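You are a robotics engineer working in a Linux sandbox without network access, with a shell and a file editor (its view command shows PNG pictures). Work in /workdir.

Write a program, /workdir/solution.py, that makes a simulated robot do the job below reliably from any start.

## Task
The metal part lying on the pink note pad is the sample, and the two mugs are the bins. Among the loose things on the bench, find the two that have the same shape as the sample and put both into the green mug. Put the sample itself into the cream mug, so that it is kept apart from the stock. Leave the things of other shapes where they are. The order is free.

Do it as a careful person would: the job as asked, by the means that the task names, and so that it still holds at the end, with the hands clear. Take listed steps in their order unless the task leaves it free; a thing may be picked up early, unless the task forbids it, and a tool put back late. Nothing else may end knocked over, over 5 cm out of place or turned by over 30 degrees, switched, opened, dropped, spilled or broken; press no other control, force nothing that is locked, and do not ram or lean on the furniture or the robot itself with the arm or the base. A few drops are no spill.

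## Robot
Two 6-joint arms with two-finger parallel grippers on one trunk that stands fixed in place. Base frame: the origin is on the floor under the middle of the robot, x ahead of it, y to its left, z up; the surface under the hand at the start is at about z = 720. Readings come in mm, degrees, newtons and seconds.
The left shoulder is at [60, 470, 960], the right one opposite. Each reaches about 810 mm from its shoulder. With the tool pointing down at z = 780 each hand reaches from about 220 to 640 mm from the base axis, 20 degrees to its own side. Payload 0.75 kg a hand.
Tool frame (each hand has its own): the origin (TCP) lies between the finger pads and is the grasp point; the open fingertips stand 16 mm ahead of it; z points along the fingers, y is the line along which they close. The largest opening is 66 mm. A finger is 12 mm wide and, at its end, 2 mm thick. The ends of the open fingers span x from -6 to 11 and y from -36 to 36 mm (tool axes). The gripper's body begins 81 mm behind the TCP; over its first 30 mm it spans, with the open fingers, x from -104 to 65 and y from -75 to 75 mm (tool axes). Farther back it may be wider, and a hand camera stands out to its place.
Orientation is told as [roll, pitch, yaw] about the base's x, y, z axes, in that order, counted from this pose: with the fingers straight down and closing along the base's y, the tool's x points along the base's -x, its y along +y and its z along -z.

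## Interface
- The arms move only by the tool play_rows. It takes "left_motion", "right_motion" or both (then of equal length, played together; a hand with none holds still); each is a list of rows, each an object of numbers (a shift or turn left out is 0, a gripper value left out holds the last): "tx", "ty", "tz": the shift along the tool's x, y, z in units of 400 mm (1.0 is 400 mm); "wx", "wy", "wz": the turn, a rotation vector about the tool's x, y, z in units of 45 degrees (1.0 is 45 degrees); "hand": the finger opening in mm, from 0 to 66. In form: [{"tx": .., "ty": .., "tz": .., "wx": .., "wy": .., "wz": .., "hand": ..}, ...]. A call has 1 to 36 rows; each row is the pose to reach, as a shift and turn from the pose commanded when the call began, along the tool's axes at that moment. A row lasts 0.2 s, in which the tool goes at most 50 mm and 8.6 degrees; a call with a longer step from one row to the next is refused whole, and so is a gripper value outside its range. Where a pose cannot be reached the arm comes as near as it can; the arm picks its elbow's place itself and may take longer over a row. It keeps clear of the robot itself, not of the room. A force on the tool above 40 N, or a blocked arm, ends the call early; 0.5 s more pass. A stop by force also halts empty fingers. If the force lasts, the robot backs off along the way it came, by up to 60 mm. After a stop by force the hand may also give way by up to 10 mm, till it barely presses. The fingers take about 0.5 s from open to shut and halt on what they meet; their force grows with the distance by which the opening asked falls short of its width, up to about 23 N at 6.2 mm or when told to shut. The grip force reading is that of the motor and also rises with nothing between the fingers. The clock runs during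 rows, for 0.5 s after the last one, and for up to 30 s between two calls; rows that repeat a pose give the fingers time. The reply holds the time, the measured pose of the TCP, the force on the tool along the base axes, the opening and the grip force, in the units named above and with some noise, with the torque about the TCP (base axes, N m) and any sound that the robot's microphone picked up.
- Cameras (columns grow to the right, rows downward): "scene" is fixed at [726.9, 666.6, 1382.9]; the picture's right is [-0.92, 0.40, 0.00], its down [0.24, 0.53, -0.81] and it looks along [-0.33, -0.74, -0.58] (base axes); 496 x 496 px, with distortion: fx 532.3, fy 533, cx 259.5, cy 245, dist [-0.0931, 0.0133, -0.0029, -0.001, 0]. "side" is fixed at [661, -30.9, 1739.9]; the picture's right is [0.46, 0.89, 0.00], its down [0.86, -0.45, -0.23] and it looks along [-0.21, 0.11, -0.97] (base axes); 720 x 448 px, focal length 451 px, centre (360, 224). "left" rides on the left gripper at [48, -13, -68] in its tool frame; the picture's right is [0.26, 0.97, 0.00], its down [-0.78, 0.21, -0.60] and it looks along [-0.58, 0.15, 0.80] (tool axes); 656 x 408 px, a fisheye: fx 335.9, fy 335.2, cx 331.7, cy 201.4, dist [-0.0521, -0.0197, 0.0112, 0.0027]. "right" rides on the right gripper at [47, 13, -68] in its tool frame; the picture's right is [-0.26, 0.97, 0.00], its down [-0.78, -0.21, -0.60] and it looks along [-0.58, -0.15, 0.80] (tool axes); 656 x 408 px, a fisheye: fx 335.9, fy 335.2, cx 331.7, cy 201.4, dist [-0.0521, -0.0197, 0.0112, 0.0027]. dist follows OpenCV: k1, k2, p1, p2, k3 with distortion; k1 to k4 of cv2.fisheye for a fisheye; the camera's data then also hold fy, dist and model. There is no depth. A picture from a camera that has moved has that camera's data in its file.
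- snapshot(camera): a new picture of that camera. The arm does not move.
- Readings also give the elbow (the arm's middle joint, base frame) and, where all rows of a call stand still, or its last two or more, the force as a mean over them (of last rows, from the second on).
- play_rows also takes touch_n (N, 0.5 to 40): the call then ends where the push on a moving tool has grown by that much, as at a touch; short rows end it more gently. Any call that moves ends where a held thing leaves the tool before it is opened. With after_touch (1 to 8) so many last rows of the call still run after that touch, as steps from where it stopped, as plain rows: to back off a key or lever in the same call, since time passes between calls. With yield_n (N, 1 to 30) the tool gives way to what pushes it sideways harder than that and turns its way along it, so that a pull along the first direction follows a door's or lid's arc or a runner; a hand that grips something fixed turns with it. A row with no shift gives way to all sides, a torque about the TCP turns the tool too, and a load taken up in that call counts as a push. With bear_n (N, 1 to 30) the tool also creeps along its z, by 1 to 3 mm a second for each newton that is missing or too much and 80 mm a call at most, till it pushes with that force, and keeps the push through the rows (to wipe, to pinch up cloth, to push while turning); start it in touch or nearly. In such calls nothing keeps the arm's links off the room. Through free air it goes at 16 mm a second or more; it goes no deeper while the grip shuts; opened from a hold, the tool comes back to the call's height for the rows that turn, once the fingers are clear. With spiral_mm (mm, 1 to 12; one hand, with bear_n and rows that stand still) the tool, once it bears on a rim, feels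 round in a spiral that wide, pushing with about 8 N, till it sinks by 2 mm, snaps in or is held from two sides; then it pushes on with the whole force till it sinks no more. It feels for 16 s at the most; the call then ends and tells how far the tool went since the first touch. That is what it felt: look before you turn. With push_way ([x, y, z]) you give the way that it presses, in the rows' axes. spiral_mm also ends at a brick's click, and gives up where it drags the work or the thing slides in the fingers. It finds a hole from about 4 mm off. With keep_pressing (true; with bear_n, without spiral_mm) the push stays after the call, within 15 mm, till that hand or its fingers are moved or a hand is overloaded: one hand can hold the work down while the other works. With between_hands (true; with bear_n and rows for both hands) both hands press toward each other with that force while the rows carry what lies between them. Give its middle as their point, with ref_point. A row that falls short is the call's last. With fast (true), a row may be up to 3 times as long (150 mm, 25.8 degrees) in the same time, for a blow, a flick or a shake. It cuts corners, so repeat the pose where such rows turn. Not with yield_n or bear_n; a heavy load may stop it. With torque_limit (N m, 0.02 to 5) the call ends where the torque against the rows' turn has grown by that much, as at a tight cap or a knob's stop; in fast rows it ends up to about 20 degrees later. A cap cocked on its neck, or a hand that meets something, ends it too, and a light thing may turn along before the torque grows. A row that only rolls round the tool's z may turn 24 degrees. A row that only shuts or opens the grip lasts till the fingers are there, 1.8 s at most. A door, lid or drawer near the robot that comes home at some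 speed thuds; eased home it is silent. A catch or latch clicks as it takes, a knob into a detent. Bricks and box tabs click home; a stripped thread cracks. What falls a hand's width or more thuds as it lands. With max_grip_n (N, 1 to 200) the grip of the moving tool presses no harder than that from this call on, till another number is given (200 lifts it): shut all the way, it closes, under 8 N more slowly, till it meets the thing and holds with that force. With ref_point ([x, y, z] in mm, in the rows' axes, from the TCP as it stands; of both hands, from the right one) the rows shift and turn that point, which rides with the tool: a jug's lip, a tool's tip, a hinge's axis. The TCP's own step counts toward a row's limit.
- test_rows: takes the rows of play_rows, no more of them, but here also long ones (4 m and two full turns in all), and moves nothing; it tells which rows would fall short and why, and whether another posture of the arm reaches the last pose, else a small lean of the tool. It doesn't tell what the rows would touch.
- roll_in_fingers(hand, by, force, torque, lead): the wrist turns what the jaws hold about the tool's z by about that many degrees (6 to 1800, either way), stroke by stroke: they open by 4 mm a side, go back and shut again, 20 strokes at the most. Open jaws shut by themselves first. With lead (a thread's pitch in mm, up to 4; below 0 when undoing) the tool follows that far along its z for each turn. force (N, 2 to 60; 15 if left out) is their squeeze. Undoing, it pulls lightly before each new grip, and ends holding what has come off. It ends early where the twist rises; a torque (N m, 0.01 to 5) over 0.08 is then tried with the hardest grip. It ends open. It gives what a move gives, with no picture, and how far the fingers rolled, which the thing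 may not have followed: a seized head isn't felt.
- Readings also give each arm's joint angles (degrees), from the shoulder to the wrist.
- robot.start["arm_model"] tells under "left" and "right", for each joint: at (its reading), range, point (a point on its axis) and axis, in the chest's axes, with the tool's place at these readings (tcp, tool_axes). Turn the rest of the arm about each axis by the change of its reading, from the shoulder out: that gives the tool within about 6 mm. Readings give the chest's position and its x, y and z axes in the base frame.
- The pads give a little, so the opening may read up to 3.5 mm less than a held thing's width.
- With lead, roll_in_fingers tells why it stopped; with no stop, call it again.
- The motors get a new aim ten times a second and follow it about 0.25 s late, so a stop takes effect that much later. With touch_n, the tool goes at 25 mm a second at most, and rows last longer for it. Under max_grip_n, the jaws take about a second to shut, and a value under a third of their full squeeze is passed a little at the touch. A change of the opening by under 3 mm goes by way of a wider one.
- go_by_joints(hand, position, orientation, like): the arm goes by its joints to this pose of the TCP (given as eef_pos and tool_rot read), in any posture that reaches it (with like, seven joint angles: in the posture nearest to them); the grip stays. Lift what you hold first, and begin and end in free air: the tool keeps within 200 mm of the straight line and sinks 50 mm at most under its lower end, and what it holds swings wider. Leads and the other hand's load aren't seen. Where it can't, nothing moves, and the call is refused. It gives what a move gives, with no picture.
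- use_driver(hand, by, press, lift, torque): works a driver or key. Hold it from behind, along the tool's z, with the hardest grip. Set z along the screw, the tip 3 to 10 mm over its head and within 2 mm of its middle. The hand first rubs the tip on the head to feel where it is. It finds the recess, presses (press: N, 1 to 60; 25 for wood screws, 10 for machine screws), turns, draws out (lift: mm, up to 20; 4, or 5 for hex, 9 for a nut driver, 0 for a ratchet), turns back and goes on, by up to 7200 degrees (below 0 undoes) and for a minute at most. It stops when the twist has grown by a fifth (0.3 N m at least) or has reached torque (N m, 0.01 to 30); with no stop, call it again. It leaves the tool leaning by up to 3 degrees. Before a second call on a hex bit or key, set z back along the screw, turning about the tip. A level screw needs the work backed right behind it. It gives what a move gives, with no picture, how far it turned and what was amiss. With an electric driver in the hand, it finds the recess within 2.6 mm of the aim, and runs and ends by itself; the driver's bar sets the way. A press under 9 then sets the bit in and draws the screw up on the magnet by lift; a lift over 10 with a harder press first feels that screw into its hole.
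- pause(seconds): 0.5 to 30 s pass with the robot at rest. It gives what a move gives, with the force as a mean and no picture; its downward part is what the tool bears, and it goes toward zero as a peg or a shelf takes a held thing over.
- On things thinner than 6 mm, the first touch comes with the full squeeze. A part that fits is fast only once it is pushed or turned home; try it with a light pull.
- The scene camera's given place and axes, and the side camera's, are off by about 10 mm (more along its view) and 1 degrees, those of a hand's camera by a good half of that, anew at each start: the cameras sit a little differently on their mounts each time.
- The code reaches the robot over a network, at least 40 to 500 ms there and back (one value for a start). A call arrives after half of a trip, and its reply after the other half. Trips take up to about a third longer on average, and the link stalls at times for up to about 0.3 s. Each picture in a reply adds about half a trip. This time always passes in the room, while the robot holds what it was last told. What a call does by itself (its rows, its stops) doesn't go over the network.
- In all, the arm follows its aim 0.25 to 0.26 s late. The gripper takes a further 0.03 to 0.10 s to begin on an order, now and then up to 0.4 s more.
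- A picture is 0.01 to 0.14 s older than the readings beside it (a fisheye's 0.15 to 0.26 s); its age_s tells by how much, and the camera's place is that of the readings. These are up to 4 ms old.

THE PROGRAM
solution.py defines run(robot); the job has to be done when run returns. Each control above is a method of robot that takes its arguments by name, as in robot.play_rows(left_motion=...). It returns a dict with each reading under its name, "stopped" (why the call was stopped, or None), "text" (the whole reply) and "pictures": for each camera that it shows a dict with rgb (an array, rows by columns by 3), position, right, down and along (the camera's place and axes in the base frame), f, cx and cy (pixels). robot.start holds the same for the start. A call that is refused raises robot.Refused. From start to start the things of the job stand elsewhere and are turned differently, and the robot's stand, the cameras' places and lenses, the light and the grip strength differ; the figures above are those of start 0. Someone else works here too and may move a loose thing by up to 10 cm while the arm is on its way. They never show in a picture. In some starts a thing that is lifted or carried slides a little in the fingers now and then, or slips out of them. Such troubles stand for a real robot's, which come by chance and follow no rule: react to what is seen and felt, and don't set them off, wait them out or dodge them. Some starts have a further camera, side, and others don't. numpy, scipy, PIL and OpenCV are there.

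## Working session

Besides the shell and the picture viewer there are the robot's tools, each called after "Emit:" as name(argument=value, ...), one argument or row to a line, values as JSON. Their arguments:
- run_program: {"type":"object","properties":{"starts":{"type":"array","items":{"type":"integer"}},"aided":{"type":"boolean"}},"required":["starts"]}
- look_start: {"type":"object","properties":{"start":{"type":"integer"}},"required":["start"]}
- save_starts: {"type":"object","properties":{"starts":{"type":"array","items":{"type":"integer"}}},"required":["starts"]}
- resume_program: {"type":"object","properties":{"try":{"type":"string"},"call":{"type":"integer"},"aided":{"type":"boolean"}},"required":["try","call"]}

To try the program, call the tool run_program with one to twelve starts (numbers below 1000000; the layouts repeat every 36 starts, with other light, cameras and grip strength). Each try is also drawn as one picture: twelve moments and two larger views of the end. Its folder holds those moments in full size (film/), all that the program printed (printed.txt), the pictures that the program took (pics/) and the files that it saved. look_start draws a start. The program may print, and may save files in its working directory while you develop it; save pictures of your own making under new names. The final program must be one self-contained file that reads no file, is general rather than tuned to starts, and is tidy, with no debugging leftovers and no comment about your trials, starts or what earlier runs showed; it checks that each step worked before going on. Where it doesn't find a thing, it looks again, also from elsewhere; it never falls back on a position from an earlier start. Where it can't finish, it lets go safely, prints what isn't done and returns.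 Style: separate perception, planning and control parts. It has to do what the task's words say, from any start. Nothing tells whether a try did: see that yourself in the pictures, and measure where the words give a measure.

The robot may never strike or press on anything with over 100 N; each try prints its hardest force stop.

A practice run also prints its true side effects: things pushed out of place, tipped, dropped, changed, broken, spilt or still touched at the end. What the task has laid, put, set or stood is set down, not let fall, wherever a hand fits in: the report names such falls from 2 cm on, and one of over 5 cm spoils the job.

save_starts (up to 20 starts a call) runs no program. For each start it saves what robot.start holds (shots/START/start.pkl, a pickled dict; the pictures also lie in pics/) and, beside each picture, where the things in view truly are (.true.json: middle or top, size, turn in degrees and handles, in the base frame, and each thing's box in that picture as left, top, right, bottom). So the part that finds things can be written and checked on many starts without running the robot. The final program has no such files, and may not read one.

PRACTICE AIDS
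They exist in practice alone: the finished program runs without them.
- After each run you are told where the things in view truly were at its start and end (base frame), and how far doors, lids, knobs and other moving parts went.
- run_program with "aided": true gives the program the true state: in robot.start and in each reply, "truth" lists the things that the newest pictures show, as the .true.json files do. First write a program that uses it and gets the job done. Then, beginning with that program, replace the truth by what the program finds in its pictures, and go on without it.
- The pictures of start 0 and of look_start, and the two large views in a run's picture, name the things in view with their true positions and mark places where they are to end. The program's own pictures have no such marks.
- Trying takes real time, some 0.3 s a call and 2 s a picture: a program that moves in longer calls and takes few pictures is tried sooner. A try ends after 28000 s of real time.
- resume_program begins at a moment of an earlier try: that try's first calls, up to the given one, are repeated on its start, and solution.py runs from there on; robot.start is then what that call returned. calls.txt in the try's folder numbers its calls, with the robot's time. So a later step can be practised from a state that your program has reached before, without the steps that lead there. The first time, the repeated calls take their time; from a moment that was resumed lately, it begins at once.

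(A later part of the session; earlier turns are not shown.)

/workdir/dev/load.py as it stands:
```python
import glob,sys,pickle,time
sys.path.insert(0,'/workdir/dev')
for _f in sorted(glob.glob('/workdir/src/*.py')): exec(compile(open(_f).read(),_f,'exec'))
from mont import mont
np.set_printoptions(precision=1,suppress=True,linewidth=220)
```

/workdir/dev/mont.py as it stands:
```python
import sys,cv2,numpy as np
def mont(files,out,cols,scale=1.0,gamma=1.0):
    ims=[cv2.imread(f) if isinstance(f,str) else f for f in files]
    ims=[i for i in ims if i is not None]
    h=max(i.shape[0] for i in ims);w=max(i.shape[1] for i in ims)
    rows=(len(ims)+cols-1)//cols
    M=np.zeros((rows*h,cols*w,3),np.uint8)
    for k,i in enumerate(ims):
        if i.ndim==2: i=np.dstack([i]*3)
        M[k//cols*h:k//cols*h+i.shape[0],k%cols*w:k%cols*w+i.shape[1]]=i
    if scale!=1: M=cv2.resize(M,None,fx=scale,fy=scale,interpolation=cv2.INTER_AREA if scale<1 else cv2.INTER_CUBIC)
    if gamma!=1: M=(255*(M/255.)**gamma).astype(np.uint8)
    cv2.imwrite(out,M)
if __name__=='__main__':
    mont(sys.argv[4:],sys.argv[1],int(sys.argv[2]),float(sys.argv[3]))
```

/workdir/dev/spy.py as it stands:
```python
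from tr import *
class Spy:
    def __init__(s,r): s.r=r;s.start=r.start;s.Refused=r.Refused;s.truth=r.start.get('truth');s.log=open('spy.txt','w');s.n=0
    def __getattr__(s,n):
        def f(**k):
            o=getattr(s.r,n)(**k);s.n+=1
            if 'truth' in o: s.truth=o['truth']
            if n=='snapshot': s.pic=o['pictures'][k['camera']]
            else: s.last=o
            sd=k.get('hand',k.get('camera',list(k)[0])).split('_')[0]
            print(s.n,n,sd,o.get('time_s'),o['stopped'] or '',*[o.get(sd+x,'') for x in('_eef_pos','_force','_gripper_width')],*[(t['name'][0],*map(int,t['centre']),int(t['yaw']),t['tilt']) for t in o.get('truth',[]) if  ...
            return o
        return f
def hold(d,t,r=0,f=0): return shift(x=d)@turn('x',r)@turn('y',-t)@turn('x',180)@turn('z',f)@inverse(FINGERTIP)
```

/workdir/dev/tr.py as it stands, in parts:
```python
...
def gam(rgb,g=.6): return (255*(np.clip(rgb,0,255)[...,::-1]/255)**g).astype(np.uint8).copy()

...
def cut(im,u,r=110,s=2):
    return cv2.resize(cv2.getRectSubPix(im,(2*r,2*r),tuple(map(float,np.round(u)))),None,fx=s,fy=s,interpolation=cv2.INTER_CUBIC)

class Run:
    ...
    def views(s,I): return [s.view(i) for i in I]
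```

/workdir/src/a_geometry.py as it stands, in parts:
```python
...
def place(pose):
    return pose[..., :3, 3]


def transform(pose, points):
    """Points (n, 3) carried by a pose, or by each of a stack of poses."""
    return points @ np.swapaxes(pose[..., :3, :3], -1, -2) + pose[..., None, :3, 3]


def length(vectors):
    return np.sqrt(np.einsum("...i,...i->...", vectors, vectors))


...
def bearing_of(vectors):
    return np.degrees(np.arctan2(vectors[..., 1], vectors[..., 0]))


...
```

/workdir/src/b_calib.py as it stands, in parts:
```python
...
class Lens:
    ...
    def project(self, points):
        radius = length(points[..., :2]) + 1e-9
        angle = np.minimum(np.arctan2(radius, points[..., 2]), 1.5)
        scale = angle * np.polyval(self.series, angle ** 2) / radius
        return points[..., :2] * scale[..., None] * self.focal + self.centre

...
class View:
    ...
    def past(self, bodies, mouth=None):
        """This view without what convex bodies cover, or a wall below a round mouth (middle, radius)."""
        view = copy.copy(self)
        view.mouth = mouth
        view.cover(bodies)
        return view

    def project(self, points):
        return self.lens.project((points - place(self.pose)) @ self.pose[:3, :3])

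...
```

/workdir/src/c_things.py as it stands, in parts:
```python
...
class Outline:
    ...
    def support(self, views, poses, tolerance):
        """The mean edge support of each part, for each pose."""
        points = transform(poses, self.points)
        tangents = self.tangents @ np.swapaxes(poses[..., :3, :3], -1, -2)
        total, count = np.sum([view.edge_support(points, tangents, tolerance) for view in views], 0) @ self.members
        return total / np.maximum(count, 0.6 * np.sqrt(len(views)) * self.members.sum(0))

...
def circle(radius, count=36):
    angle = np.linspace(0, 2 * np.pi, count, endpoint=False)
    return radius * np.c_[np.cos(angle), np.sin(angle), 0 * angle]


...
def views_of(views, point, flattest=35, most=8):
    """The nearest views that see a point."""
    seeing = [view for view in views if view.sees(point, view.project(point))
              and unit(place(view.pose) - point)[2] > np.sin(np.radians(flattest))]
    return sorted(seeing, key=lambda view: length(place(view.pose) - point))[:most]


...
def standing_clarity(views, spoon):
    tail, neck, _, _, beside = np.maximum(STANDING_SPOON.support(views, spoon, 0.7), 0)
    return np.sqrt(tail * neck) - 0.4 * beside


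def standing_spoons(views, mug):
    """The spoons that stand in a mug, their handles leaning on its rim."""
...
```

```bash
cd /workdir; cat src/f_job.py; cat dev/harness.py dev/sol_dev.py; cat dev/ed.py
```

```text
# ======================================================================================
# The job
# ======================================================================================

@dataclass(eq=False)
class Errand:
    """One spoon, where it was last known to be, and the mug that it belongs in."""
    name: str
    mug: str
    spoon: np.ndarray = None
    let_go_in_mug: bool = False
    done: bool = False
    vain_searches: int = 0
    tried_holds: list = field(default_factory=list)
    looked_from: list = field(default_factory=list)


@dataclass(eq=False)
class Load:
    """The spoon that a hand holds: the tool's pose on it, and a tool pose that lays it back."""
    errand: Errand
    hold: np.ndarray
    origin: np.ndarray


class Job:
    def __init__(self, robot):
        self.arms = {side: Arm(robot, side) for side in SIDES}
        self.errands = [Errand("the sample", "cream"), Errand("the first matching spoon", "green"),
                        Errand("the second matching spoon", "green")]
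        self.mugs = {}
        self.bench = None
        self.surveys = itertools.count()

    # Moving about

    def partner(self, arm):
        return next(other for other in self.arms.values() if other is not arm)

    def room(self, arm=None, more=()):
        """What there is to keep clear of; for an arm, that includes the other one and its load."""
        spheres = list(more)
        if arm:
            other = self.partner(arm)
            spheres.append(arm_spheres(other.model, other.joints))
            if other.load:
                spheres.append(carried(other.pose @ inverse(other.load.hold), SPOON_SPHERES))
        return Room(self.bench, self.mugs.values(), spheres)

    def travel(self, arm, joints):
        if arm.model.slack(joints) < 0:
            raise Setback(f"the {arm.side} arm does not reach there")
        route = plan_route(arm.model, self.room(arm), arm.joints, joints, max(arm.opening, arm.width),
                           arm.load.hold if arm.load else None)
        if route is None:
            raise Setback(f"the {arm.side} arm has no free way")
        for stop in route:
            arm.swing(stop)

    def rest(self, arm):
        if abs(arm.joints - rest_posture(arm.model)).max() > 4:
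            self.travel(arm, rest_posture(arm.model))

    # Looking

    def look_at(self, arm, points, count, looked_from):
        """Views of some points, each from another direction than the last few."""
        def preference(directions, joints):
            apart = np.degrees(np.arccos(np.clip(directions @ np.reshape(looked_from[-3:], (-1, 3)).T, -1, 1)))
            return 4 * np.maximum(1 - apart / 45, 0).sum(-1) + abs(joints - arm.joints).max(-1) / 80

        views = []
        for _ in range(count):
            posture = plan_look(arm.sight, self.room(arm), points, preference)
            if posture is None:
                raise Setback(f"the {arm.side} arm has no place to look from")
            looked_from.append(unit(place(arm.model.true_camera(posture)) - points.mean(0)))
            self.travel(arm, posture)
            views.append(arm.look())
        return views

    def survey(self):
        """Views of the whole bench from both hands."""
        views, repeat = [], next(self.surveys)
        for arm in self.arms.values():
            self.rest(self.partner(arm))
            for posture in survey_postures(arm.model, repeat):
                self.travel(arm, posture)
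                views.append(arm.look())
        return views

    def prepare(self):
        """Calibrate the arms by their pictures, map the bench, and find the mugs and the three spoons."""
        views = self.survey()
        for arm in self.arms.values():
            arm.model.mount = fit_mount([view for view in views if view.model is arm.model])
            arm.sight.locate()
        if not calibrate([arm.model for arm in self.arms.values()], views):
            raise Setback("the pictures of the bench do not agree")
        self.mugs = find_mugs(views)
        spoons = find_spoons(views, self.mugs.values(), None)
        self.bench = BenchMap(past_mugs(views, self.mugs.values()), spoons)
        if len(self.mugs) < 2 or self.bench.pad is None:
            raise Setback("a mug or the note pad is not to be seen")
        from_pad = [length(middle(spoon) - self.bench.pad) for spoon in spoons]
        if min(from_pad, default=np.inf) > 120:
            raise Setback("the sample is not to be seen")
        spoons.insert(0, spoons.pop(np.argmin(from_pad)))
        for errand, spoon in zip(self.errands, spoons + [None, None]):
            errand.spoon = spoon
        if len(spoons) != len(self.errands):
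            raise Setback(f"{len(spoons) - 1} things look like the sample")

    def identify(self, spoons):
        """Which of the spoons seen is whose: the pairing that needs the fewest and shortest moves."""
        errands = [errand for errand in self.errands if not errand.done]
        moves = [[300 if errand.spoon is None else displacement(errand.spoon, spoon) for spoon in spoons]
                 for errand in errands]
        pairs = linear_sum_assignment(np.sqrt(np.reshape(moves, (len(errands), len(spoons)))))
        return {errands[i]: spoons[j] for i, j in zip(*pairs)}

    def spoons_round(self, point, views):
        """The spoons that lie near a point, each under its errand."""
        return self.identify(find_spoons(views, self.mugs.values(), self.bench, area_round(point), 8))

    def search(self, errand):
        """Look for an errand's spoon on the whole bench, and then in its mug."""
        views = self.survey()
        for seen in find_mugs(views).values():
            self.note_mug(seen)
        matches = self.identify(find_spoons(views, self.mugs.values(), self.bench))
        for owner, spoon in matches.items():
            owner.spoon = spoon
        if errand not in matches and errand.spoon is not None:
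            errand.vain_searches += 1
            lost_at_mug = length((middle(errand.spoon) - self.mugs[errand.mug].rim)[:2]) < 150
            errand.done = self.confirm(errand, lost_at_mug and errand.vain_searches > 2)

    def note_mug(self, seen):
        known = self.mugs.setdefault(seen.colour, seen)
        known.spoons = [shift(*seen.rim - known.rim) @ spoon for spoon in known.spoons]
        known.rim, known.ear = seen.rim, seen.ear

    def inspect_mug(self, arm, mug):
        """Find a mug anew from close by; gives the views."""
        for _ in range(3):
            points = mug.rim + np.vstack([circle(55, 6) + [0, 0, 25], [0, 0, 5]])
            views = self.look_at(arm, points, 3, mug.looked_from)
            seen = find_mugs(views, area_round(mug.rim)).get(mug.colour)
            if seen:
                self.note_mug(seen)
                return views
        raise Setback(f"the {mug.colour} mug is not to be seen")

    def examine(self, arm, errand):
        """Look for an errand's spoon from close by, round its last place; tells whether it is there."""
        self.rest(self.partner(arm))
        for _ in range(2):
            views = self.look_at(arm, transform(errand.spoon, SPOON_SPHERES[::2, :3]), 2, errand.looked_from)
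            for mug in self.mugs.values():
                if mug_has_moved(views, mug):
                    self.inspect_mug(arm, mug)
            matches = self.spoons_round(middle(errand.spoon), views)
            if errand in matches:
                errand.spoon = matches[errand]
                return True
        return False

    def confirm(self, errand, may_be_nested):
        """Whether an errand's spoon stands in its mug. Two spoons can nest so closely that they look like one."""
        mug = self.mugs[errand.mug]
        arm = self.nearest_arm(mug.rim)
        expected = sum(other.mug == errand.mug and (other.done or other is errand) for other in self.errands)
        self.rest(self.partner(arm))
        for _ in range(2):
            views = self.inspect_mug(arm, mug)
            strays = self.spoons_round(mug.rim, views)
            if errand in strays:
                errand.spoon = strays[errand]
                return False
            mug.spoons = standing_spoons(views, mug)[:expected] or mug.spoons
            if len(mug.spoons) >= (1 if may_be_nested else expected):
                return True
        return False

    # Handling

    def plan(self, errand):
        others = [other.spoon for other in self.errands if not (other is errand or other.done or other.spoon is None)]
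        return plan_transfer([arm.model for arm in self.arms.values()], self.room(), errand.spoon,
                             self.mugs[errand.mug], self.bench.free_space(others), errand.tried_holds)

    def nearest_arm(self, point):
        return min(self.arms.values(), key=lambda arm: length(arm.model.shoulder - point))

    def pick(self, arm, errand, hold):
        errand.tried_holds.append(hold)
        arm.grip(GRASP_OPENING + 12)
        self.travel(arm, arm.model.joints_for(OVER_SPOON @ footing(errand.spoon) @ hold))
        spoon = spoon_below(past_mugs([arm.look()], self.mugs.values()), errand.spoon)
        if spoon is None:
            raise Setback(f"{errand.name} is no longer under the hand")
        errand.spoon = spoon
        arm.grip(GRASP_OPENING)
        arm.land(footing(spoon) @ hold)
        arm.grip(14, 0, 0)
        arm.check_grip()
        way_up = lift_off(self.room(), spoon) @ arm.pose
        arm.load = Load(errand, inverse(spoon) @ arm.pose, shift(z=-55) @ way_up[-1])
        for tool in way_up:
            arm.glide(tool, 12)
        arm.check_grip()

    def set_down(self, arm, tool):
        """Lay the held spoon on the bench, with the tool at this pose."""
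        self.travel(arm, arm.model.joints_for(shift(z=55) @ tool))
        if not arm.holds_something:
            raise Setback(f"the spoon has left the {arm.side} hand")
        arm.land(tool)
        arm.release()
        arm.glide(OVER_SPOON @ tool)
        arm.grip(FULL_OPENING)

    def post_watcher(self, arm, mug, insertion):
        """Bring the free hand's camera to where it sees, from the side, the held spoon and the mug."""
        def preference(directions, _):
            return 7 * (1 - abs(directions @ insertion.tool[:3, 1]))

        watcher = self.partner(arm)
        lowered = arm_spheres(arm.model, arm.model.joints_for(insertion.tool, insertion.bend))
        spoon = transform(arm.pose @ inverse(arm.load.hold), SPOON_SPHERES[[0, 6, 8, 9, 10], :3])
        points = np.vstack([spoon, mug.rim + circle(MUG_RADIUS, 4)])
        posture = plan_look(watcher.sight, self.room(watcher, [lowered]), points, preference, (15, 25, 35, 50))
        if posture is None:
            raise Setback(f"the {watcher.side} arm has no place to watch from")
        self.travel(watcher, posture)

    def bring_over(self, arm, mug):
        """Hold the spoon, bowl down, over the mug's mouth; gives the insertion that lies straight below."""
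        insertion = plan_insertion(arm.model, self.room(arm), mug, arm.load.hold, arm.joints)
        if not np.isfinite(insertion.cost):
            raise Setback(f"the {mug.colour} mug cannot be reached with this hold")
        self.travel(arm, arm.model.joints_for(OVER_MUG @ insertion.tool, insertion.bend))
        arm.check_grip()
        return insertion

    def line_up(self, arm, mug):
        """Bring the held spoon over the mug until the other hand's camera shows both as they are taken to be."""
        watcher = self.partner(arm)
        for _ in range(5):
            self.rest(watcher)
            insertion = self.bring_over(arm, mug)
            self.post_watcher(arm, mug, insertion)
            views = [arm.look(), watcher.look()]
            arm.check_grip()
            if mug_has_moved(views[1:], mug):
                self.inspect_mug(watcher, mug)
                continue
            hold = measure_hold(views, arm.pose, arm.width, arm.load.hold)
            if hold is None:
                raise Setback("the spoon cannot be made out in the fingers")
            slid = length(place(inverse(hold) @ SPOON_TIP) - place(inverse(arm.load.hold) @ SPOON_TIP))
            arm.load.hold = hold
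            if slid < 25:
                return self.bring_over(arm, mug)
        raise Setback(f"the spoon does not come to rest over the {mug.colour} mug")

    def insert(self, arm, errand):
        """Stand the held spoon in its mug and take the hand away."""
        mug, watcher = self.mugs[errand.mug], self.partner(arm)
        for _ in range(3):
            tool = self.line_up(arm, mug).tool
            arm.glide(shift(z=60) @ tool, 8)
            if not mug_has_moved([watcher.look()], mug) and arm.lower(tool):
                break
            arm.glide(OVER_MUG @ tool)
        else:
            raise Setback(f"the spoon does not go down into the {mug.colour} mug")
        arm.release()
        errand.let_go_in_mug = True
        arm.glide(OVER_MUG @ tool, 12)
        arm.grip(FULL_OPENING)

    def recover(self, arm):
        """Put back what a hand still holds, and bring it up into free air, open."""
        if arm.load and arm.holds_something:
            self.rest(self.partner(arm))
            self.set_down(arm, arm.load.origin)
        if arm.opening < FULL_OPENING:
            arm.release()
            if place(arm.pose)[2] < BENCH_Z + 170:
                arm.glide(OVER_SPOON @ arm.pose)
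            arm.grip(FULL_OPENING)

    def recover_arms(self):
        for arm, _ in itertools.product(self.arms.values(), range(3)):
            try:
                self.recover(arm)
            except Setback as setback:
                print(f"While recovering: {setback}.")

    def attempt(self, errand):
        """Take an errand one step on from wherever its spoon now is."""
        if errand.let_go_in_mug:
            errand.done = errand.let_go_in_mug = self.confirm(errand, True)
            return
        assumed = errand.spoon
        transfer = Transfer() if assumed is None else self.plan(errand)
        if assumed is None or not self.examine(self.arms.get(transfer.side) or self.nearest_arm(middle(assumed)), errand):
            self.search(errand)
            return
        moved, side = displacement(assumed, errand.spoon), transfer.side
        if moved > 5:
            transfer = self.plan(errand)
        if not transfer.side:
            raise Setback(f"neither arm can take {errand.name} to its mug")
        if moved < 60 and transfer.side == side:
            self.carry_out(errand, transfer)

    def carry_out(self, errand, transfer):
        arm = self.arms[transfer.side]
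        self.pick(arm, errand, transfer.hold)
        if transfer.spot is None:
            self.insert(arm, errand)
        else:
            self.set_down(arm, transfer.spot @ transfer.hold)
            errand.tried_holds.clear()

    def survives(self, step, *arguments):
        """Run a step; after a setback, say so and bring the arms to a safe state."""
        try:
            step(*arguments)
            return True
        except Setback as setback:
            print(f"Setback: {setback}.")
            self.recover_arms()
            return False

    def work(self):
        for _ in range(4):
            if self.survives(self.prepare):
                break
        for errand in self.errands if len(self.mugs) == 2 and self.errands[0].spoon is not None else ():
            for _ in range(16):
                if not errand.done:
                    self.survives(self.attempt, errand)
        for arm in self.arms.values():
            self.survives(self.rest, arm)


def run(robot):
    job = Job(robot)
    job.work()
    for errand in job.errands:
        print(f"{'Done' if errand.done else 'NOT done'}: {errand.name} into the {errand.mug} mug.")
from spy import *
import load,traceback,inspect
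def harness(robot,patch=None):
    robot=Spy(robot);LOG=[];CALLS=[];out=open('job.txt','w');J=[]
    def say(*a): print('%3d'%robot.n,*a,file=out,flush=True)
    load.print=lambda *a:(say('PRINT',*a),None if a[0].startswith('Done') else print(robot.n,str(a[0]).replace('Setback: ','').split('; the comm')[0][:130]))
    sp=lambda p:'None' if p is None else '(%.0f %.0f %.0f y%.0f p%.0f%s)'%(*middle(p),bearing_of(p[:3,0]),np.degrees(np.arcsin(p[2,0])),' OVER' if p[2,2]<0 else '')
    look=Arm.look
    def spied(a):
        v=look(a);v.index=len(LOG)
        LOG.append(dict(tag=[f.function for f in inspect.stack()[1:] if f.function not in('look_at','f')][0],n=robot.n,side=a.side,pic={k:x for k,x in robot.pic.items() if k!='rgb'},png=cv2.imencode('.png',robot.pic['rgb'])[1],joints=a.joints,width=a.width,truth=robot.truth));return v
    Arm.look=spied
    def wrap(name,show):
        g=getattr(load,name)
        def f(views,*a):
            t=time.time();r=g(views,*a);I=[v.index for v in views];CALLS.append((name,I,copy.deepcopy([list(x) if type(x).__name__=='dict_values' else None if isinstance(x,BenchMap) else x for x in a]),copy.deepcopy(r)));x=show(r,views,*a)
            if x is not None: say(name,'%d-%d'%(I[0],I[-1]),x)
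            return r
        setattr(load,name,f)
    wrap('find_spoons',lambda r,V,m,*a:[sp(p)+'%.2f'%spoon_likeness(past_mugs(V,m),p) for p in r])
    wrap('find_mugs',lambda r,*a:[(m.colour,m.rim.round(),int(m.ear)) for m in r.values()])
    wrap('spoon_below',lambda r,V,p:(sp(r),(100*LYING_SPOON.support(V,p if r is None else r,.8)).round()))
    wrap('measure_hold',lambda r,V,T,w,h:(w,hd(h),None if r is None else (hd(r),(100*HELD_SPOON.support(V,T@inverse(r),.7)).round())))
    wrap('standing_spoons',lambda r,V,m:[sp(p)+str((100*STANDING_SPOON.support([v.past([],(m.rim,34)) for v in V],p,.7)).round()) for p in r])
    wrap('mug_has_moved',lambda r,V,m:(m.colour,r,(refine_rim(V,m.rim,3)[0]-m.rim).round(),round(refine_rim(V,m.rim,3)[1],2)) if r or len(V)==1 else None)
    def method(cls,name,show):
        g=getattr(cls,name)
        def f(s,*a):
            r=g(s,*a);say(name,show(r,s,*a));return r
        setattr(cls,name,f)
    method(Job,'__init__',lambda r,s,*a:J.append(s))
    method(Job,'plan',lambda r,s,e:e.name+' '+desc(r))
    method(Job,'bring_over',lambda r,s,a,m:'%.1f bend %d tip %s pitch %.0f'%(r.cost,r.bend,(place(r.tool@inverse(a.load.hold)@SPOON_TIP)-m.rim+[0,0,88]).round(),np.degrees(np.arccos(-r.tool[2,2]))))
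    method(Arm,'land',lambda r,a,p:(place(a.pose)-place(p),place(a.pose@FINGERTIP)[2].round(1),robot.last[a.side+'_force']))
    method(Arm,'release',lambda r,a:robot.last[a.side+'_force'])
    g=load.adjust_bundle;load.adjust_bundle=lambda *a:(lambda r:(say('bundle',r),r)[1])(g(*a))
    np.set_printoptions(legacy='1.25')
    if patch: patch(robot,say)
    try: load.run(robot)
    except Exception: say(traceback.format_exc());print(traceback.format_exc()[-700:])
    finally:
        pickle.dump(dict(start=robot.start,log=LOG,calls=CALLS,cal={s:(a.model.mount,a.model.errors) for s,a in J[0].arms.items()}),open('data.pkl','wb'))
import sys; sys.path.insert(0,'/workdir/dev')
from harness import harness as run
def sub(f,a,b):
    f='/workdir/src/'+f;s=open(f).read();assert s.count(a)==1,(f,a,s.count(a));open(f,'w').write(s.replace(a,b))
def span(f,a,b,new):
    f='/workdir/src/'+f;s=open(f).read();i=s.index(a);j=s.index(b,i) if b else len(s);open(f,'w').write(s[:i]+new+s[j:])
A,B,C,D,E,F='a_geometry.py b_calib.py c_things.py d_plan.py e_control.py f_job.py'.split()
```

```bash
cd /workdir; cat dev/tr.py dev/t_stand.py dev/summ.py; ls runs; df -h . | tail -1
```

```text
from load import *
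def from_truth(T):
    mugs=[Mug(np.array(t['centre'][:2]+[815.])-19*turn('z',t['yaw'])[:3,0],t['yaw'],'') for t in T if t['name']=='mug']
    mugs.sort(key=lambda m:-m.rim[1])
    sp=[shift(*t['centre'][:2],730 if t['centre'][2]>732 else 720)@turn('z',t['yaw'])@shift(-70) for t in T if t['name']=='teaspoon' and t['centre'][2]<750]
    sp.sort(key=lambda p:(p[2,3],-p[1,3]))
    return mugs,sp
def free_truth(T,skip):
    T=[t for t in T if t.get('centre') and t['centre'][2]>700 and length(np.array(t['centre'][:2])-place(skip@shift(70))[:2])>5]
    def f(P):
        g=np.full(P.shape[:-1],100.)
        for t in T:
            s=np.array(t.get('size') or [60,60,10])[:2]/2;o=((P-t['centre'])@turn('z',t.get('yaw') or 0)[:3,:3])[...,:2]
            g=np.minimum(g,length(np.maximum(abs(o)-s,0)))
        return g
    return f
def hd(h):
    z=h[:3,2];return 'd%.0f z%.1f t%.0f r%.0f %s'%(*place(h@FINGERTIP)[::2],np.degrees(np.arcsin(z[0])),np.degrees(np.arctan2(z[1],-z[2])),'F' if h[0,0]<0 else '')
def desc(t):
    if t.hold is None: return 'NONE'
    return '%.1f %s %s'%(t.cost,t.side[0],hd(t.hold))+('' if t.spot is None else ' via %d %d %d'%(*place(t.spot@shift(70))[:2],turn_vector(t.spot)[2]))
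def load_run(r):
    d=pickle.load(open(f'/workdir/runs/{r}/data.pkl','rb'));M={s:ArmModel(d['start'],s) for s in SIDES}
    for s in SIDES: M[s].mount,M[s].errors=d['cal'][s]
    V=[View(l['pic'],M[l['side']],l['joints'],l['width']) for l in d['log']]
    return d,M,V,d['log']
def gam(rgb,g=.6): return (255*(np.clip(rgb,0,255)[...,::-1]/255)**g).astype(np.uint8).copy()

def draw(v,items,im=None):
    im=gam(v.rgb) if im is None else im
    for P,c in items:
        for u in v.project(P): cv2.circle(im,tuple((u*16).astype(int).tolist()),14,c,-1,cv2.LINE_AA,4)
    return im
def cut(im,u,r=110,s=2):
    return cv2.resize(cv2.getRectSubPix(im,(2*r,2*r),tuple(map(float,np.round(u)))),None,fx=s,fy=s,interpolation=cv2.INTER_CUBIC)

class Run:
    def __init__(s,r):
        r=r if 'start' in r else '%03d_start%s'%(int(r.split('_')[0]),r.split('_')[1])
        s.dir=f'/workdir/runs/{r}/';s.d=pickle.load(open(s.dir+'data.pkl','rb'));s.M={k:ArmModel(s.d['start'],k) for k in SIDES};s.L=s.d['log'];s.calls=s.d['calls']
        for k in SIDES: s.M[k].mount,s.M[k].errors=s.d['cal'][k]
    def view(s,i):
        l=s.L[i];return View(dict(l['pic'],rgb=cv2.imdecode(l['png'],1)),s.M[l['side']],l['joints'],l['width'])
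    def views(s,I): return [s.view(i) for i in I]
from tr import *
import load
load.LEAST_CLARITY=.27
ims=[]
for r in sys.argv[1:]:
    R=Run(r);n=0
    for name,I,a,res in R.calls:
        if name!='standing_spoons': continue
        n+=1
        if n>7: break
        V=R.views(I);m=a[0];T=[t for t in R.L[I[-1]]['truth'] if t['name']=='teaspoon' and t['centre'][2]>760 and length(t['centre']-m.rim)<60]
        S=standing_spoons(V,m);W=[v.past([],(m.rim,34)) for v in V];o=[]
        for p in S[:4]:
            s=np.maximum(STANDING_SPOON.support(W,p,.7),0);e=min([abs((bearing_of(p[:3,0])-t['yaw']+180)%360-180) for t in T]+[999])
            o.append('%s%.2f(%d %d %d %d %d)'%('+' if e<25 else 'F',np.sqrt(s[0]*s[1])-.4*s[4],*(100*s)))
        print(r,I[0],len(T),*o)
        if len(res)==0:
            ims+=[cut(draw(v,[(transform(p,STANDING_SPOON.points[:29]),(0,255,0)) for p in S[:1]]),v.project(m.rim+[0,0,10]),100,1) for v in V]
if ims: mont(ims[:36],'/tmp/a.png',6)
import sys,glob,re
for d in sorted(sum([glob.glob(f'/workdir/runs/{int(a):03d}_*') for a in sys.argv[1:]],[]),key=lambda d:(d[:17],int(d.split('start')[1]))):
    J=open(d+'/job.txt').read();print(d[14:],J.splitlines()[-1].split()[0],'surveys',len(re.findall(r'find_mugs (\d+)-(\d+)',J))-sum(int(b)-int(a)<10 for a,b in re.findall(r'find_mugs (\d+)-(\d+)',J)),'empty',len(re.findall(r'find_spoons \d+-\d+ \[\]\n.*(?:find_spoons|find_mugs)',J)),'mugmoved',len(re.findall(r"mug_has_moved.*True",J)),'stand',[l.count('(') for l in J.splitlines() if 'standing_sp' in l],'done',J.count('PRINT Done'))
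003_start0
004_start0
004_start15
004_start16
005_start0
006_start1
006_start2
006_start3
006_start34
006_start4
006_start5
007_start0
008_start0
009_start0
010_start1
010_start2
010_start34
010_start4
010_start6
010_start9
011_start4
012_start9
013_start9
014_start18
014_start19
014_start24
014_start27
014_start3
014_start5
014_start7
014_start8
/dev/vda        252G  3.8G   78G   5% /
```

```bash
cd /workdir/dev; cat load.py; time python t_stand.py 14_3 14_5 14_7 14_8 14_18 14_19 14_24 14_27 2>&1 | cut -c1-170
```

```text
import glob,sys,pickle,time
sys.path.insert(0,'/workdir/dev')
for _f in sorted(glob.glob('/workdir/src/*.py')): exec(compile(open(_f).read(),_f,'exec'))
from mont import mont
np.set_printoptions(precision=1,suppress=True,linewidth=220)
14_3 24 1 +0.41(28 59 32 0 0)
14_3 27 1 +0.51(47 62 15 2 9)
14_3 36 1 +0.52(51 51 2 0 0) F0.34(35 32 38 15 0) F0.28(15 67 24 0 11)
14_3 48 2 +0.51(51 52 12 0 1) +0.51(45 59 24 0 3) +0.36(25 50 0 6 1)
14_5 24 0
14_5 27 1 +0.71(63 80 48 0 2) F0.49(67 35 0 33 0) F0.38(40 44 40 0 12)
14_5 36 1 +0.38(42 33 49 0 0)
14_5 39 1 +0.39(37 43 45 1 2)
14_5 64 1 +0.35(45 26 37 0 0)
14_5 67 1 +0.43(42 43 52 0 0)
14_5 76 2 +0.46(47 45 29 0 0) +0.43(37 48 38 3 0)
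14_7 24 1 +0.69(66 72 60 0 0)
14_7 38 1 +0.56(58 53 82 0 0) F0.36(23 56 0 0 1)
14_7 47 2 +0.56(69 52 71 5 10) +0.50(53 47 13 10 1) +0.45(30 65 0 4 0)
14_8 24 1 +0.64(56 72 47 0 0)
14_8 33 1 +0.34(22 49 38 0 0)
14_8 36 1 +0.51(49 54 55 0 2)
14_8 45 2 +0.39(40 54 36 0 20)
14_18 24 1 +0.55(50 69 11 0 9)
14_18 41 1 +0.61(56 64 72 2 0) +0.44(40 66 16 7 21) F0.32(21 46 0 0 0)
14_18 53 2 +0.55(46 65 6 11 1) +0.45(31 66 47 6 2) F0.29(23 41 0 12 6)
14_19 30 1 +0.61(56 65 9 0 0)
14_19 48 1 +0.46(41 50 20 0 0)
14_19 66 2 +0.51(46 57 21 0 2) +0.49(51 47 25 0 1)
14_24 27 1 +0.61(59 63 40 7 0)
14_24 36 1 +0.58(62 61 79 0 10) F0.34(22 73 18 0 14) F0.32(24 53 0 8 9)
14_24 45 2 +0.52(55 48 60 0 0) +0.51(56 51 44 0 7) F0.35(30 40 30 3 0)
14_27 24 1 +0.63(61 64 12 1 0)
14_27 36 1 +0.51(46 60 44 0 5) F0.30(18 47 17 0 0)
14_27 53 2 +0.62(48 79 31 2 1) +0.59(67 51 65 0 0) F0.38(25 61 0 7 3)
real	0m21.204s
user	0m23.468s
sys	0m1.109s
```

```bash
cd /workdir/dev; cat > t_stand2.py <<'E'
from tr import *
import load
load.LEAST_CLARITY=.25
rows=[]
for r in sys.argv[1:]:
    R=Run(r);n=0
    jobs=[(I,a[0]) for name,I,a,res in R.calls if name=='standing_spoons'][:7]
    name,I,a,res=next(c for c in R.calls if c[0]=='find_mugs')
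    V=R.views(I)
    for m in res.values():
        near=views_of(V,m.rim,40,6)
        for k in (0,3):
            if len(near[k:k+3])==3: jobs.append(([I[V.index(v)] for v in near[k:k+3]],m))
    for I,m in jobs:
        V=R.views(I);T=[t for t in R.L[max(I)]['truth'] if t['name']=='teaspoon' and t['centre'][2]>760 and length(t['centre']-m.rim)<60]
        S=standing_spoons(V,m);W=[v.past([],(m.rim,34)) for v in V];o=[]
        for k,p in enumerate(S[:3]):
            per=np.array([np.maximum(STANDING_SPOON.support([w],p,.7),0) for w in W]);e=min([abs((bearing_of(p[:3,0])-t['yaw']+180)%360-180) for t in T]+[999])
            rows.append((r,I,len(T),k,e<25,standing_clarity(W,p),per,p,m))
pickle.dump(rows,open('/tmp/stand.pkl','wb'))
for r,I,n,k,ok,c,per,p,m in sorted(rows,key=lambda x:(x[4],x[5])):
    print(r,I[0],n,k,'+' if ok else 'F','%.2f'%c,' | '.join('%2d %2d'%tuple(100*q[:2]) for q in per))
E
python t_stand2.py 14_3 14_5 14_7 14_8 14_18 14_19 14_24 14_27
```

```text
14_18 13 0 1 F 0.24 11 75 | 27 82 |  0 35
14_8 12 0 2 F 0.25 24 20 | 42 21 | 28 22
14_5 7 0 1 F 0.26  0  0 | 25 29 | 24 17
14_19 2 0 2 F 0.26  4  5 |  0  0 | 51 56
14_8 24 1 1 F 0.26 14 31 | 33 39 |  0 35
14_7 3 0 1 F 0.26 18 34 |  0  0 | 47 11
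14_7 12 0 0 F 0.28 28 21 |  0  7 | 61 65
14_3 13 0 1 F 0.28 22 34 | 24 33 |  0  0
14_3 36 1 2 F 0.28  8 40 | 32 39 |  5 39
14_5 12 0 1 F 0.28 42 10 | 65 25 |  0 11
14_5 12 0 0 F 0.28 37 45 | 30 18 |  3  1
14_18 53 2 2 F 0.29  0 12 | 64 53 |  5  6
14_3 13 0 0 F 0.29 44 29 | 54 55 |  0  5
14_19 2 0 1 F 0.29 14  6 | 30 59 |  0  0
14_27 36 1 1 F 0.30 39 67 | 15  6 |  1  8
14_5 7 0 0 F 0.30  0  4 | 52 63 | 59 35
14_7 3 0 0 F 0.31 28  0 |  6 49 |  0  0
14_24 12 0 1 F 0.31  0 46 | 16 49 | 20 48
14_18 41 1 2 F 0.32 20  5 | 25  0 | 19 55
14_24 36 1 2 F 0.32 40 12 |  3 19 | 28 83
14_8 4 0 1 F 0.32  0  0 | 51 49 | 11 21
14_27 2 0 2 F 0.33 20 44 | 37 37 | 25 35
14_5 16 0 0 F 0.33 35 82 | 25  0 | 28  0
14_3 4 0 1 F 0.33  0  1 |  0  0 | 52 85
14_3 36 1 1 F 0.34 61 24 | 37 46 |  6 12
14_24 36 1 1 F 0.34 44 23 |  5  1 | 16 85
14_24 45 2 2 F 0.35 35  9 |  1 13 | 53 49
14_7 38 1 1 F 0.36  8  9 | 54 82 |  6  9
14_27 2 0 1 F 0.36 32 39 | 21 34 | 23 30
14_18 4 0 1 F 0.37 36 49 | 23 55 | 20  0
14_8 12 0 1 F 0.37  0  5 | 31 56 | 44 13
14_5 27 1 2 F 0.38 62 28 | 53 31 |  6 35
14_27 53 2 2 F 0.38  7 74 | 28  0 | 39 23
14_18 13 0 0 F 0.39 44 41 | 54 49 |  0 16
14_19 12 0 2 F 0.41  0  0 | 56 73 |  9 14
14_19 12 0 1 F 0.41  8 29 |  0  0 | 65 64
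14_27 12 0 1 F 0.41 29 54 |  8  0 | 51 40
14_24 4 0 0 F 0.43 24 49 | 79 72 |  0  4
14_8 4 0 0 F 0.43 33 44 | 21 50 | 50 54
14_27 2 0 0 F 0.44  0  0 | 41 37 | 48 39
14_3 4 0 0 F 0.44  4 48 | 36 13 | 50 83
14_27 12 0 0 F 0.45 31 14 | 53 73 | 18 36
14_18 4 0 0 F 0.45  0  0 | 53 57 |  0  0
14_24 12 0 0 F 0.45 13 26 | 61 66 | 65 61
14_8 12 0 0 F 0.48  0  0 | 47 54 | 44 57
14_19 2 0 0 F 0.49 43 59 | 73 21 |  0  0
14_5 27 1 1 F 0.49  0  4 |  0  3 | 69 58
14_7 2 0 1 F 0.50  0 10 | 35 60 | 41 53
14_19 12 0 0 F 0.52 41 39 |  0  0 | 74 51
14_7 2 0 0 F 0.57 20 21 | 73 49 | 66 53
14_8 45 2 1 + 0.28 23 29 | 38 20 |  5 16
14_8 33 1 0 + 0.34 61 70 |  3 28 |  3  0
14_5 64 1 0 + 0.35 54 36 | 56 22 | 26 17
14_24 27 1 1 + 0.35  0 36 | 34 15 | 60 20
14_3 48 2 2 + 0.36 38 12 | 14 14 | 24 60
14_5 36 1 0 + 0.38 24 15 | 58 35 | 45 38
14_8 45 2 0 + 0.39 20 13 | 69 55 | 30 57
14_5 39 1 0 + 0.39 52 22 | 19  9 | 40 73
14_3 24 1 0 + 0.41 35 68 | 18 39 | 31 70
14_5 67 1 0 + 0.43 36 68 | 41 39 | 48 21
14_5 76 2 1 + 0.43 26 27 | 40 57 | 47 37
14_18 41 1 1 + 0.44  8 20 | 65 15 | 47 80
14_18 53 2 1 + 0.45 50 75 |  6  0 | 36 54
14_7 47 2 2 + 0.45 16 27 |  6  8 | 69 81
14_19 48 1 0 + 0.46 65 46 | 34 40 | 25 64
14_5 76 2 0 + 0.46 48 42 | 63 50 | 29 26
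14_19 66 2 1 + 0.49 29 32 | 45 56 | 78 52
14_7 47 2 1 + 0.50 22  3 | 63 48 | 77 58
14_3 27 1 0 + 0.51 74 75 | 50 67 | 17 45
14_19 66 2 0 + 0.51 38  0 | 67 62 | 32 33
14_8 36 1 0 + 0.51 24 19 | 68 85 | 54 35
14_3 48 2 1 + 0.51 63 14 | 44 17 | 29 66
14_24 45 2 1 + 0.51 53 71 | 59 32 | 56 47
14_27 36 1 0 + 0.51 46 54 | 64 66 | 28  7
14_3 48 2 0 + 0.51 74 65 | 48 46 | 31 44
14_3 36 1 0 + 0.52 33 48 | 58 42 | 62 57
14_24 45 2 0 + 0.52 78 42 | 22 69 | 65 40
14_18 53 2 0 + 0.55 44 25 | 49 86 | 45 46
14_18 24 1 0 + 0.55 54 80 | 45 60 | 50 67
14_7 38 1 0 + 0.56 71 68 | 51 40 | 52 50
14_7 47 2 0 + 0.56 43  0 | 77 65 | 86 40
14_24 36 1 0 + 0.58 52 55 | 44 66 | 90 58
14_27 53 2 1 + 0.59 74 51 | 66 50 | 62 50
14_18 41 1 0 + 0.61 77 54 | 76 57 | 16 82
14_19 30 1 0 + 0.61 65 82 | 79 74 | 26 34
14_24 27 1 0 + 0.61 60 53 | 72 82 | 43 54
14_27 53 2 0 + 0.62 38 63 | 47 83 | 60 92
14_27 24 1 0 + 0.63 78 78 | 81 79 | 22 27
14_8 24 1 0 + 0.64 64 83 | 69 70 | 34 34
14_7 24 1 0 + 0.69 63 83 | 70 67 | 64 65
14_5 27 1 0 + 0.71 74 92 | 75 90 | 40 60
```

```bash
cd /workdir/dev; cat > t_s3.py <<'E'
from tr import *
rows=pickle.load(open('/tmp/stand.pkl','rb'));ims=[]
F=sorted([x for x in rows if not x[4] and x[3]==0],key=lambda x:-x[5])[:6];T=sorted([x for x in rows if x[4] and x[3]==0],key=lambda x:x[5])[:6]
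for r,I,n,k,ok,c,per,p,m in F+T:
    R=Run(r)
    for v in R.views(I):
        s=length(place(v.pose)-m.rim)/336;rad=int(85/s)
        im=cut(gam(v.rgb),v.project(m.rim+[0,0,5]),rad,1);im=cv2.resize(im,(240,240),interpolation=cv2.INTER_CUBIC)
        for u in (v.project(transform(p,STANDING_SPOON.points[:29]))-np.round(v.project(m.rim+[0,0,5])))*120/rad+119.5: cv2.circle(im,tuple((u*16).astype(int).tolist()),12,(0,255,0) if ok else (0,0,255),-1,cv2.LINE_AA,4)
        ims.append(im)
mont(ims,'/tmp/a.png',6)
E
python t_s3.py
```

```text
(no output)
```

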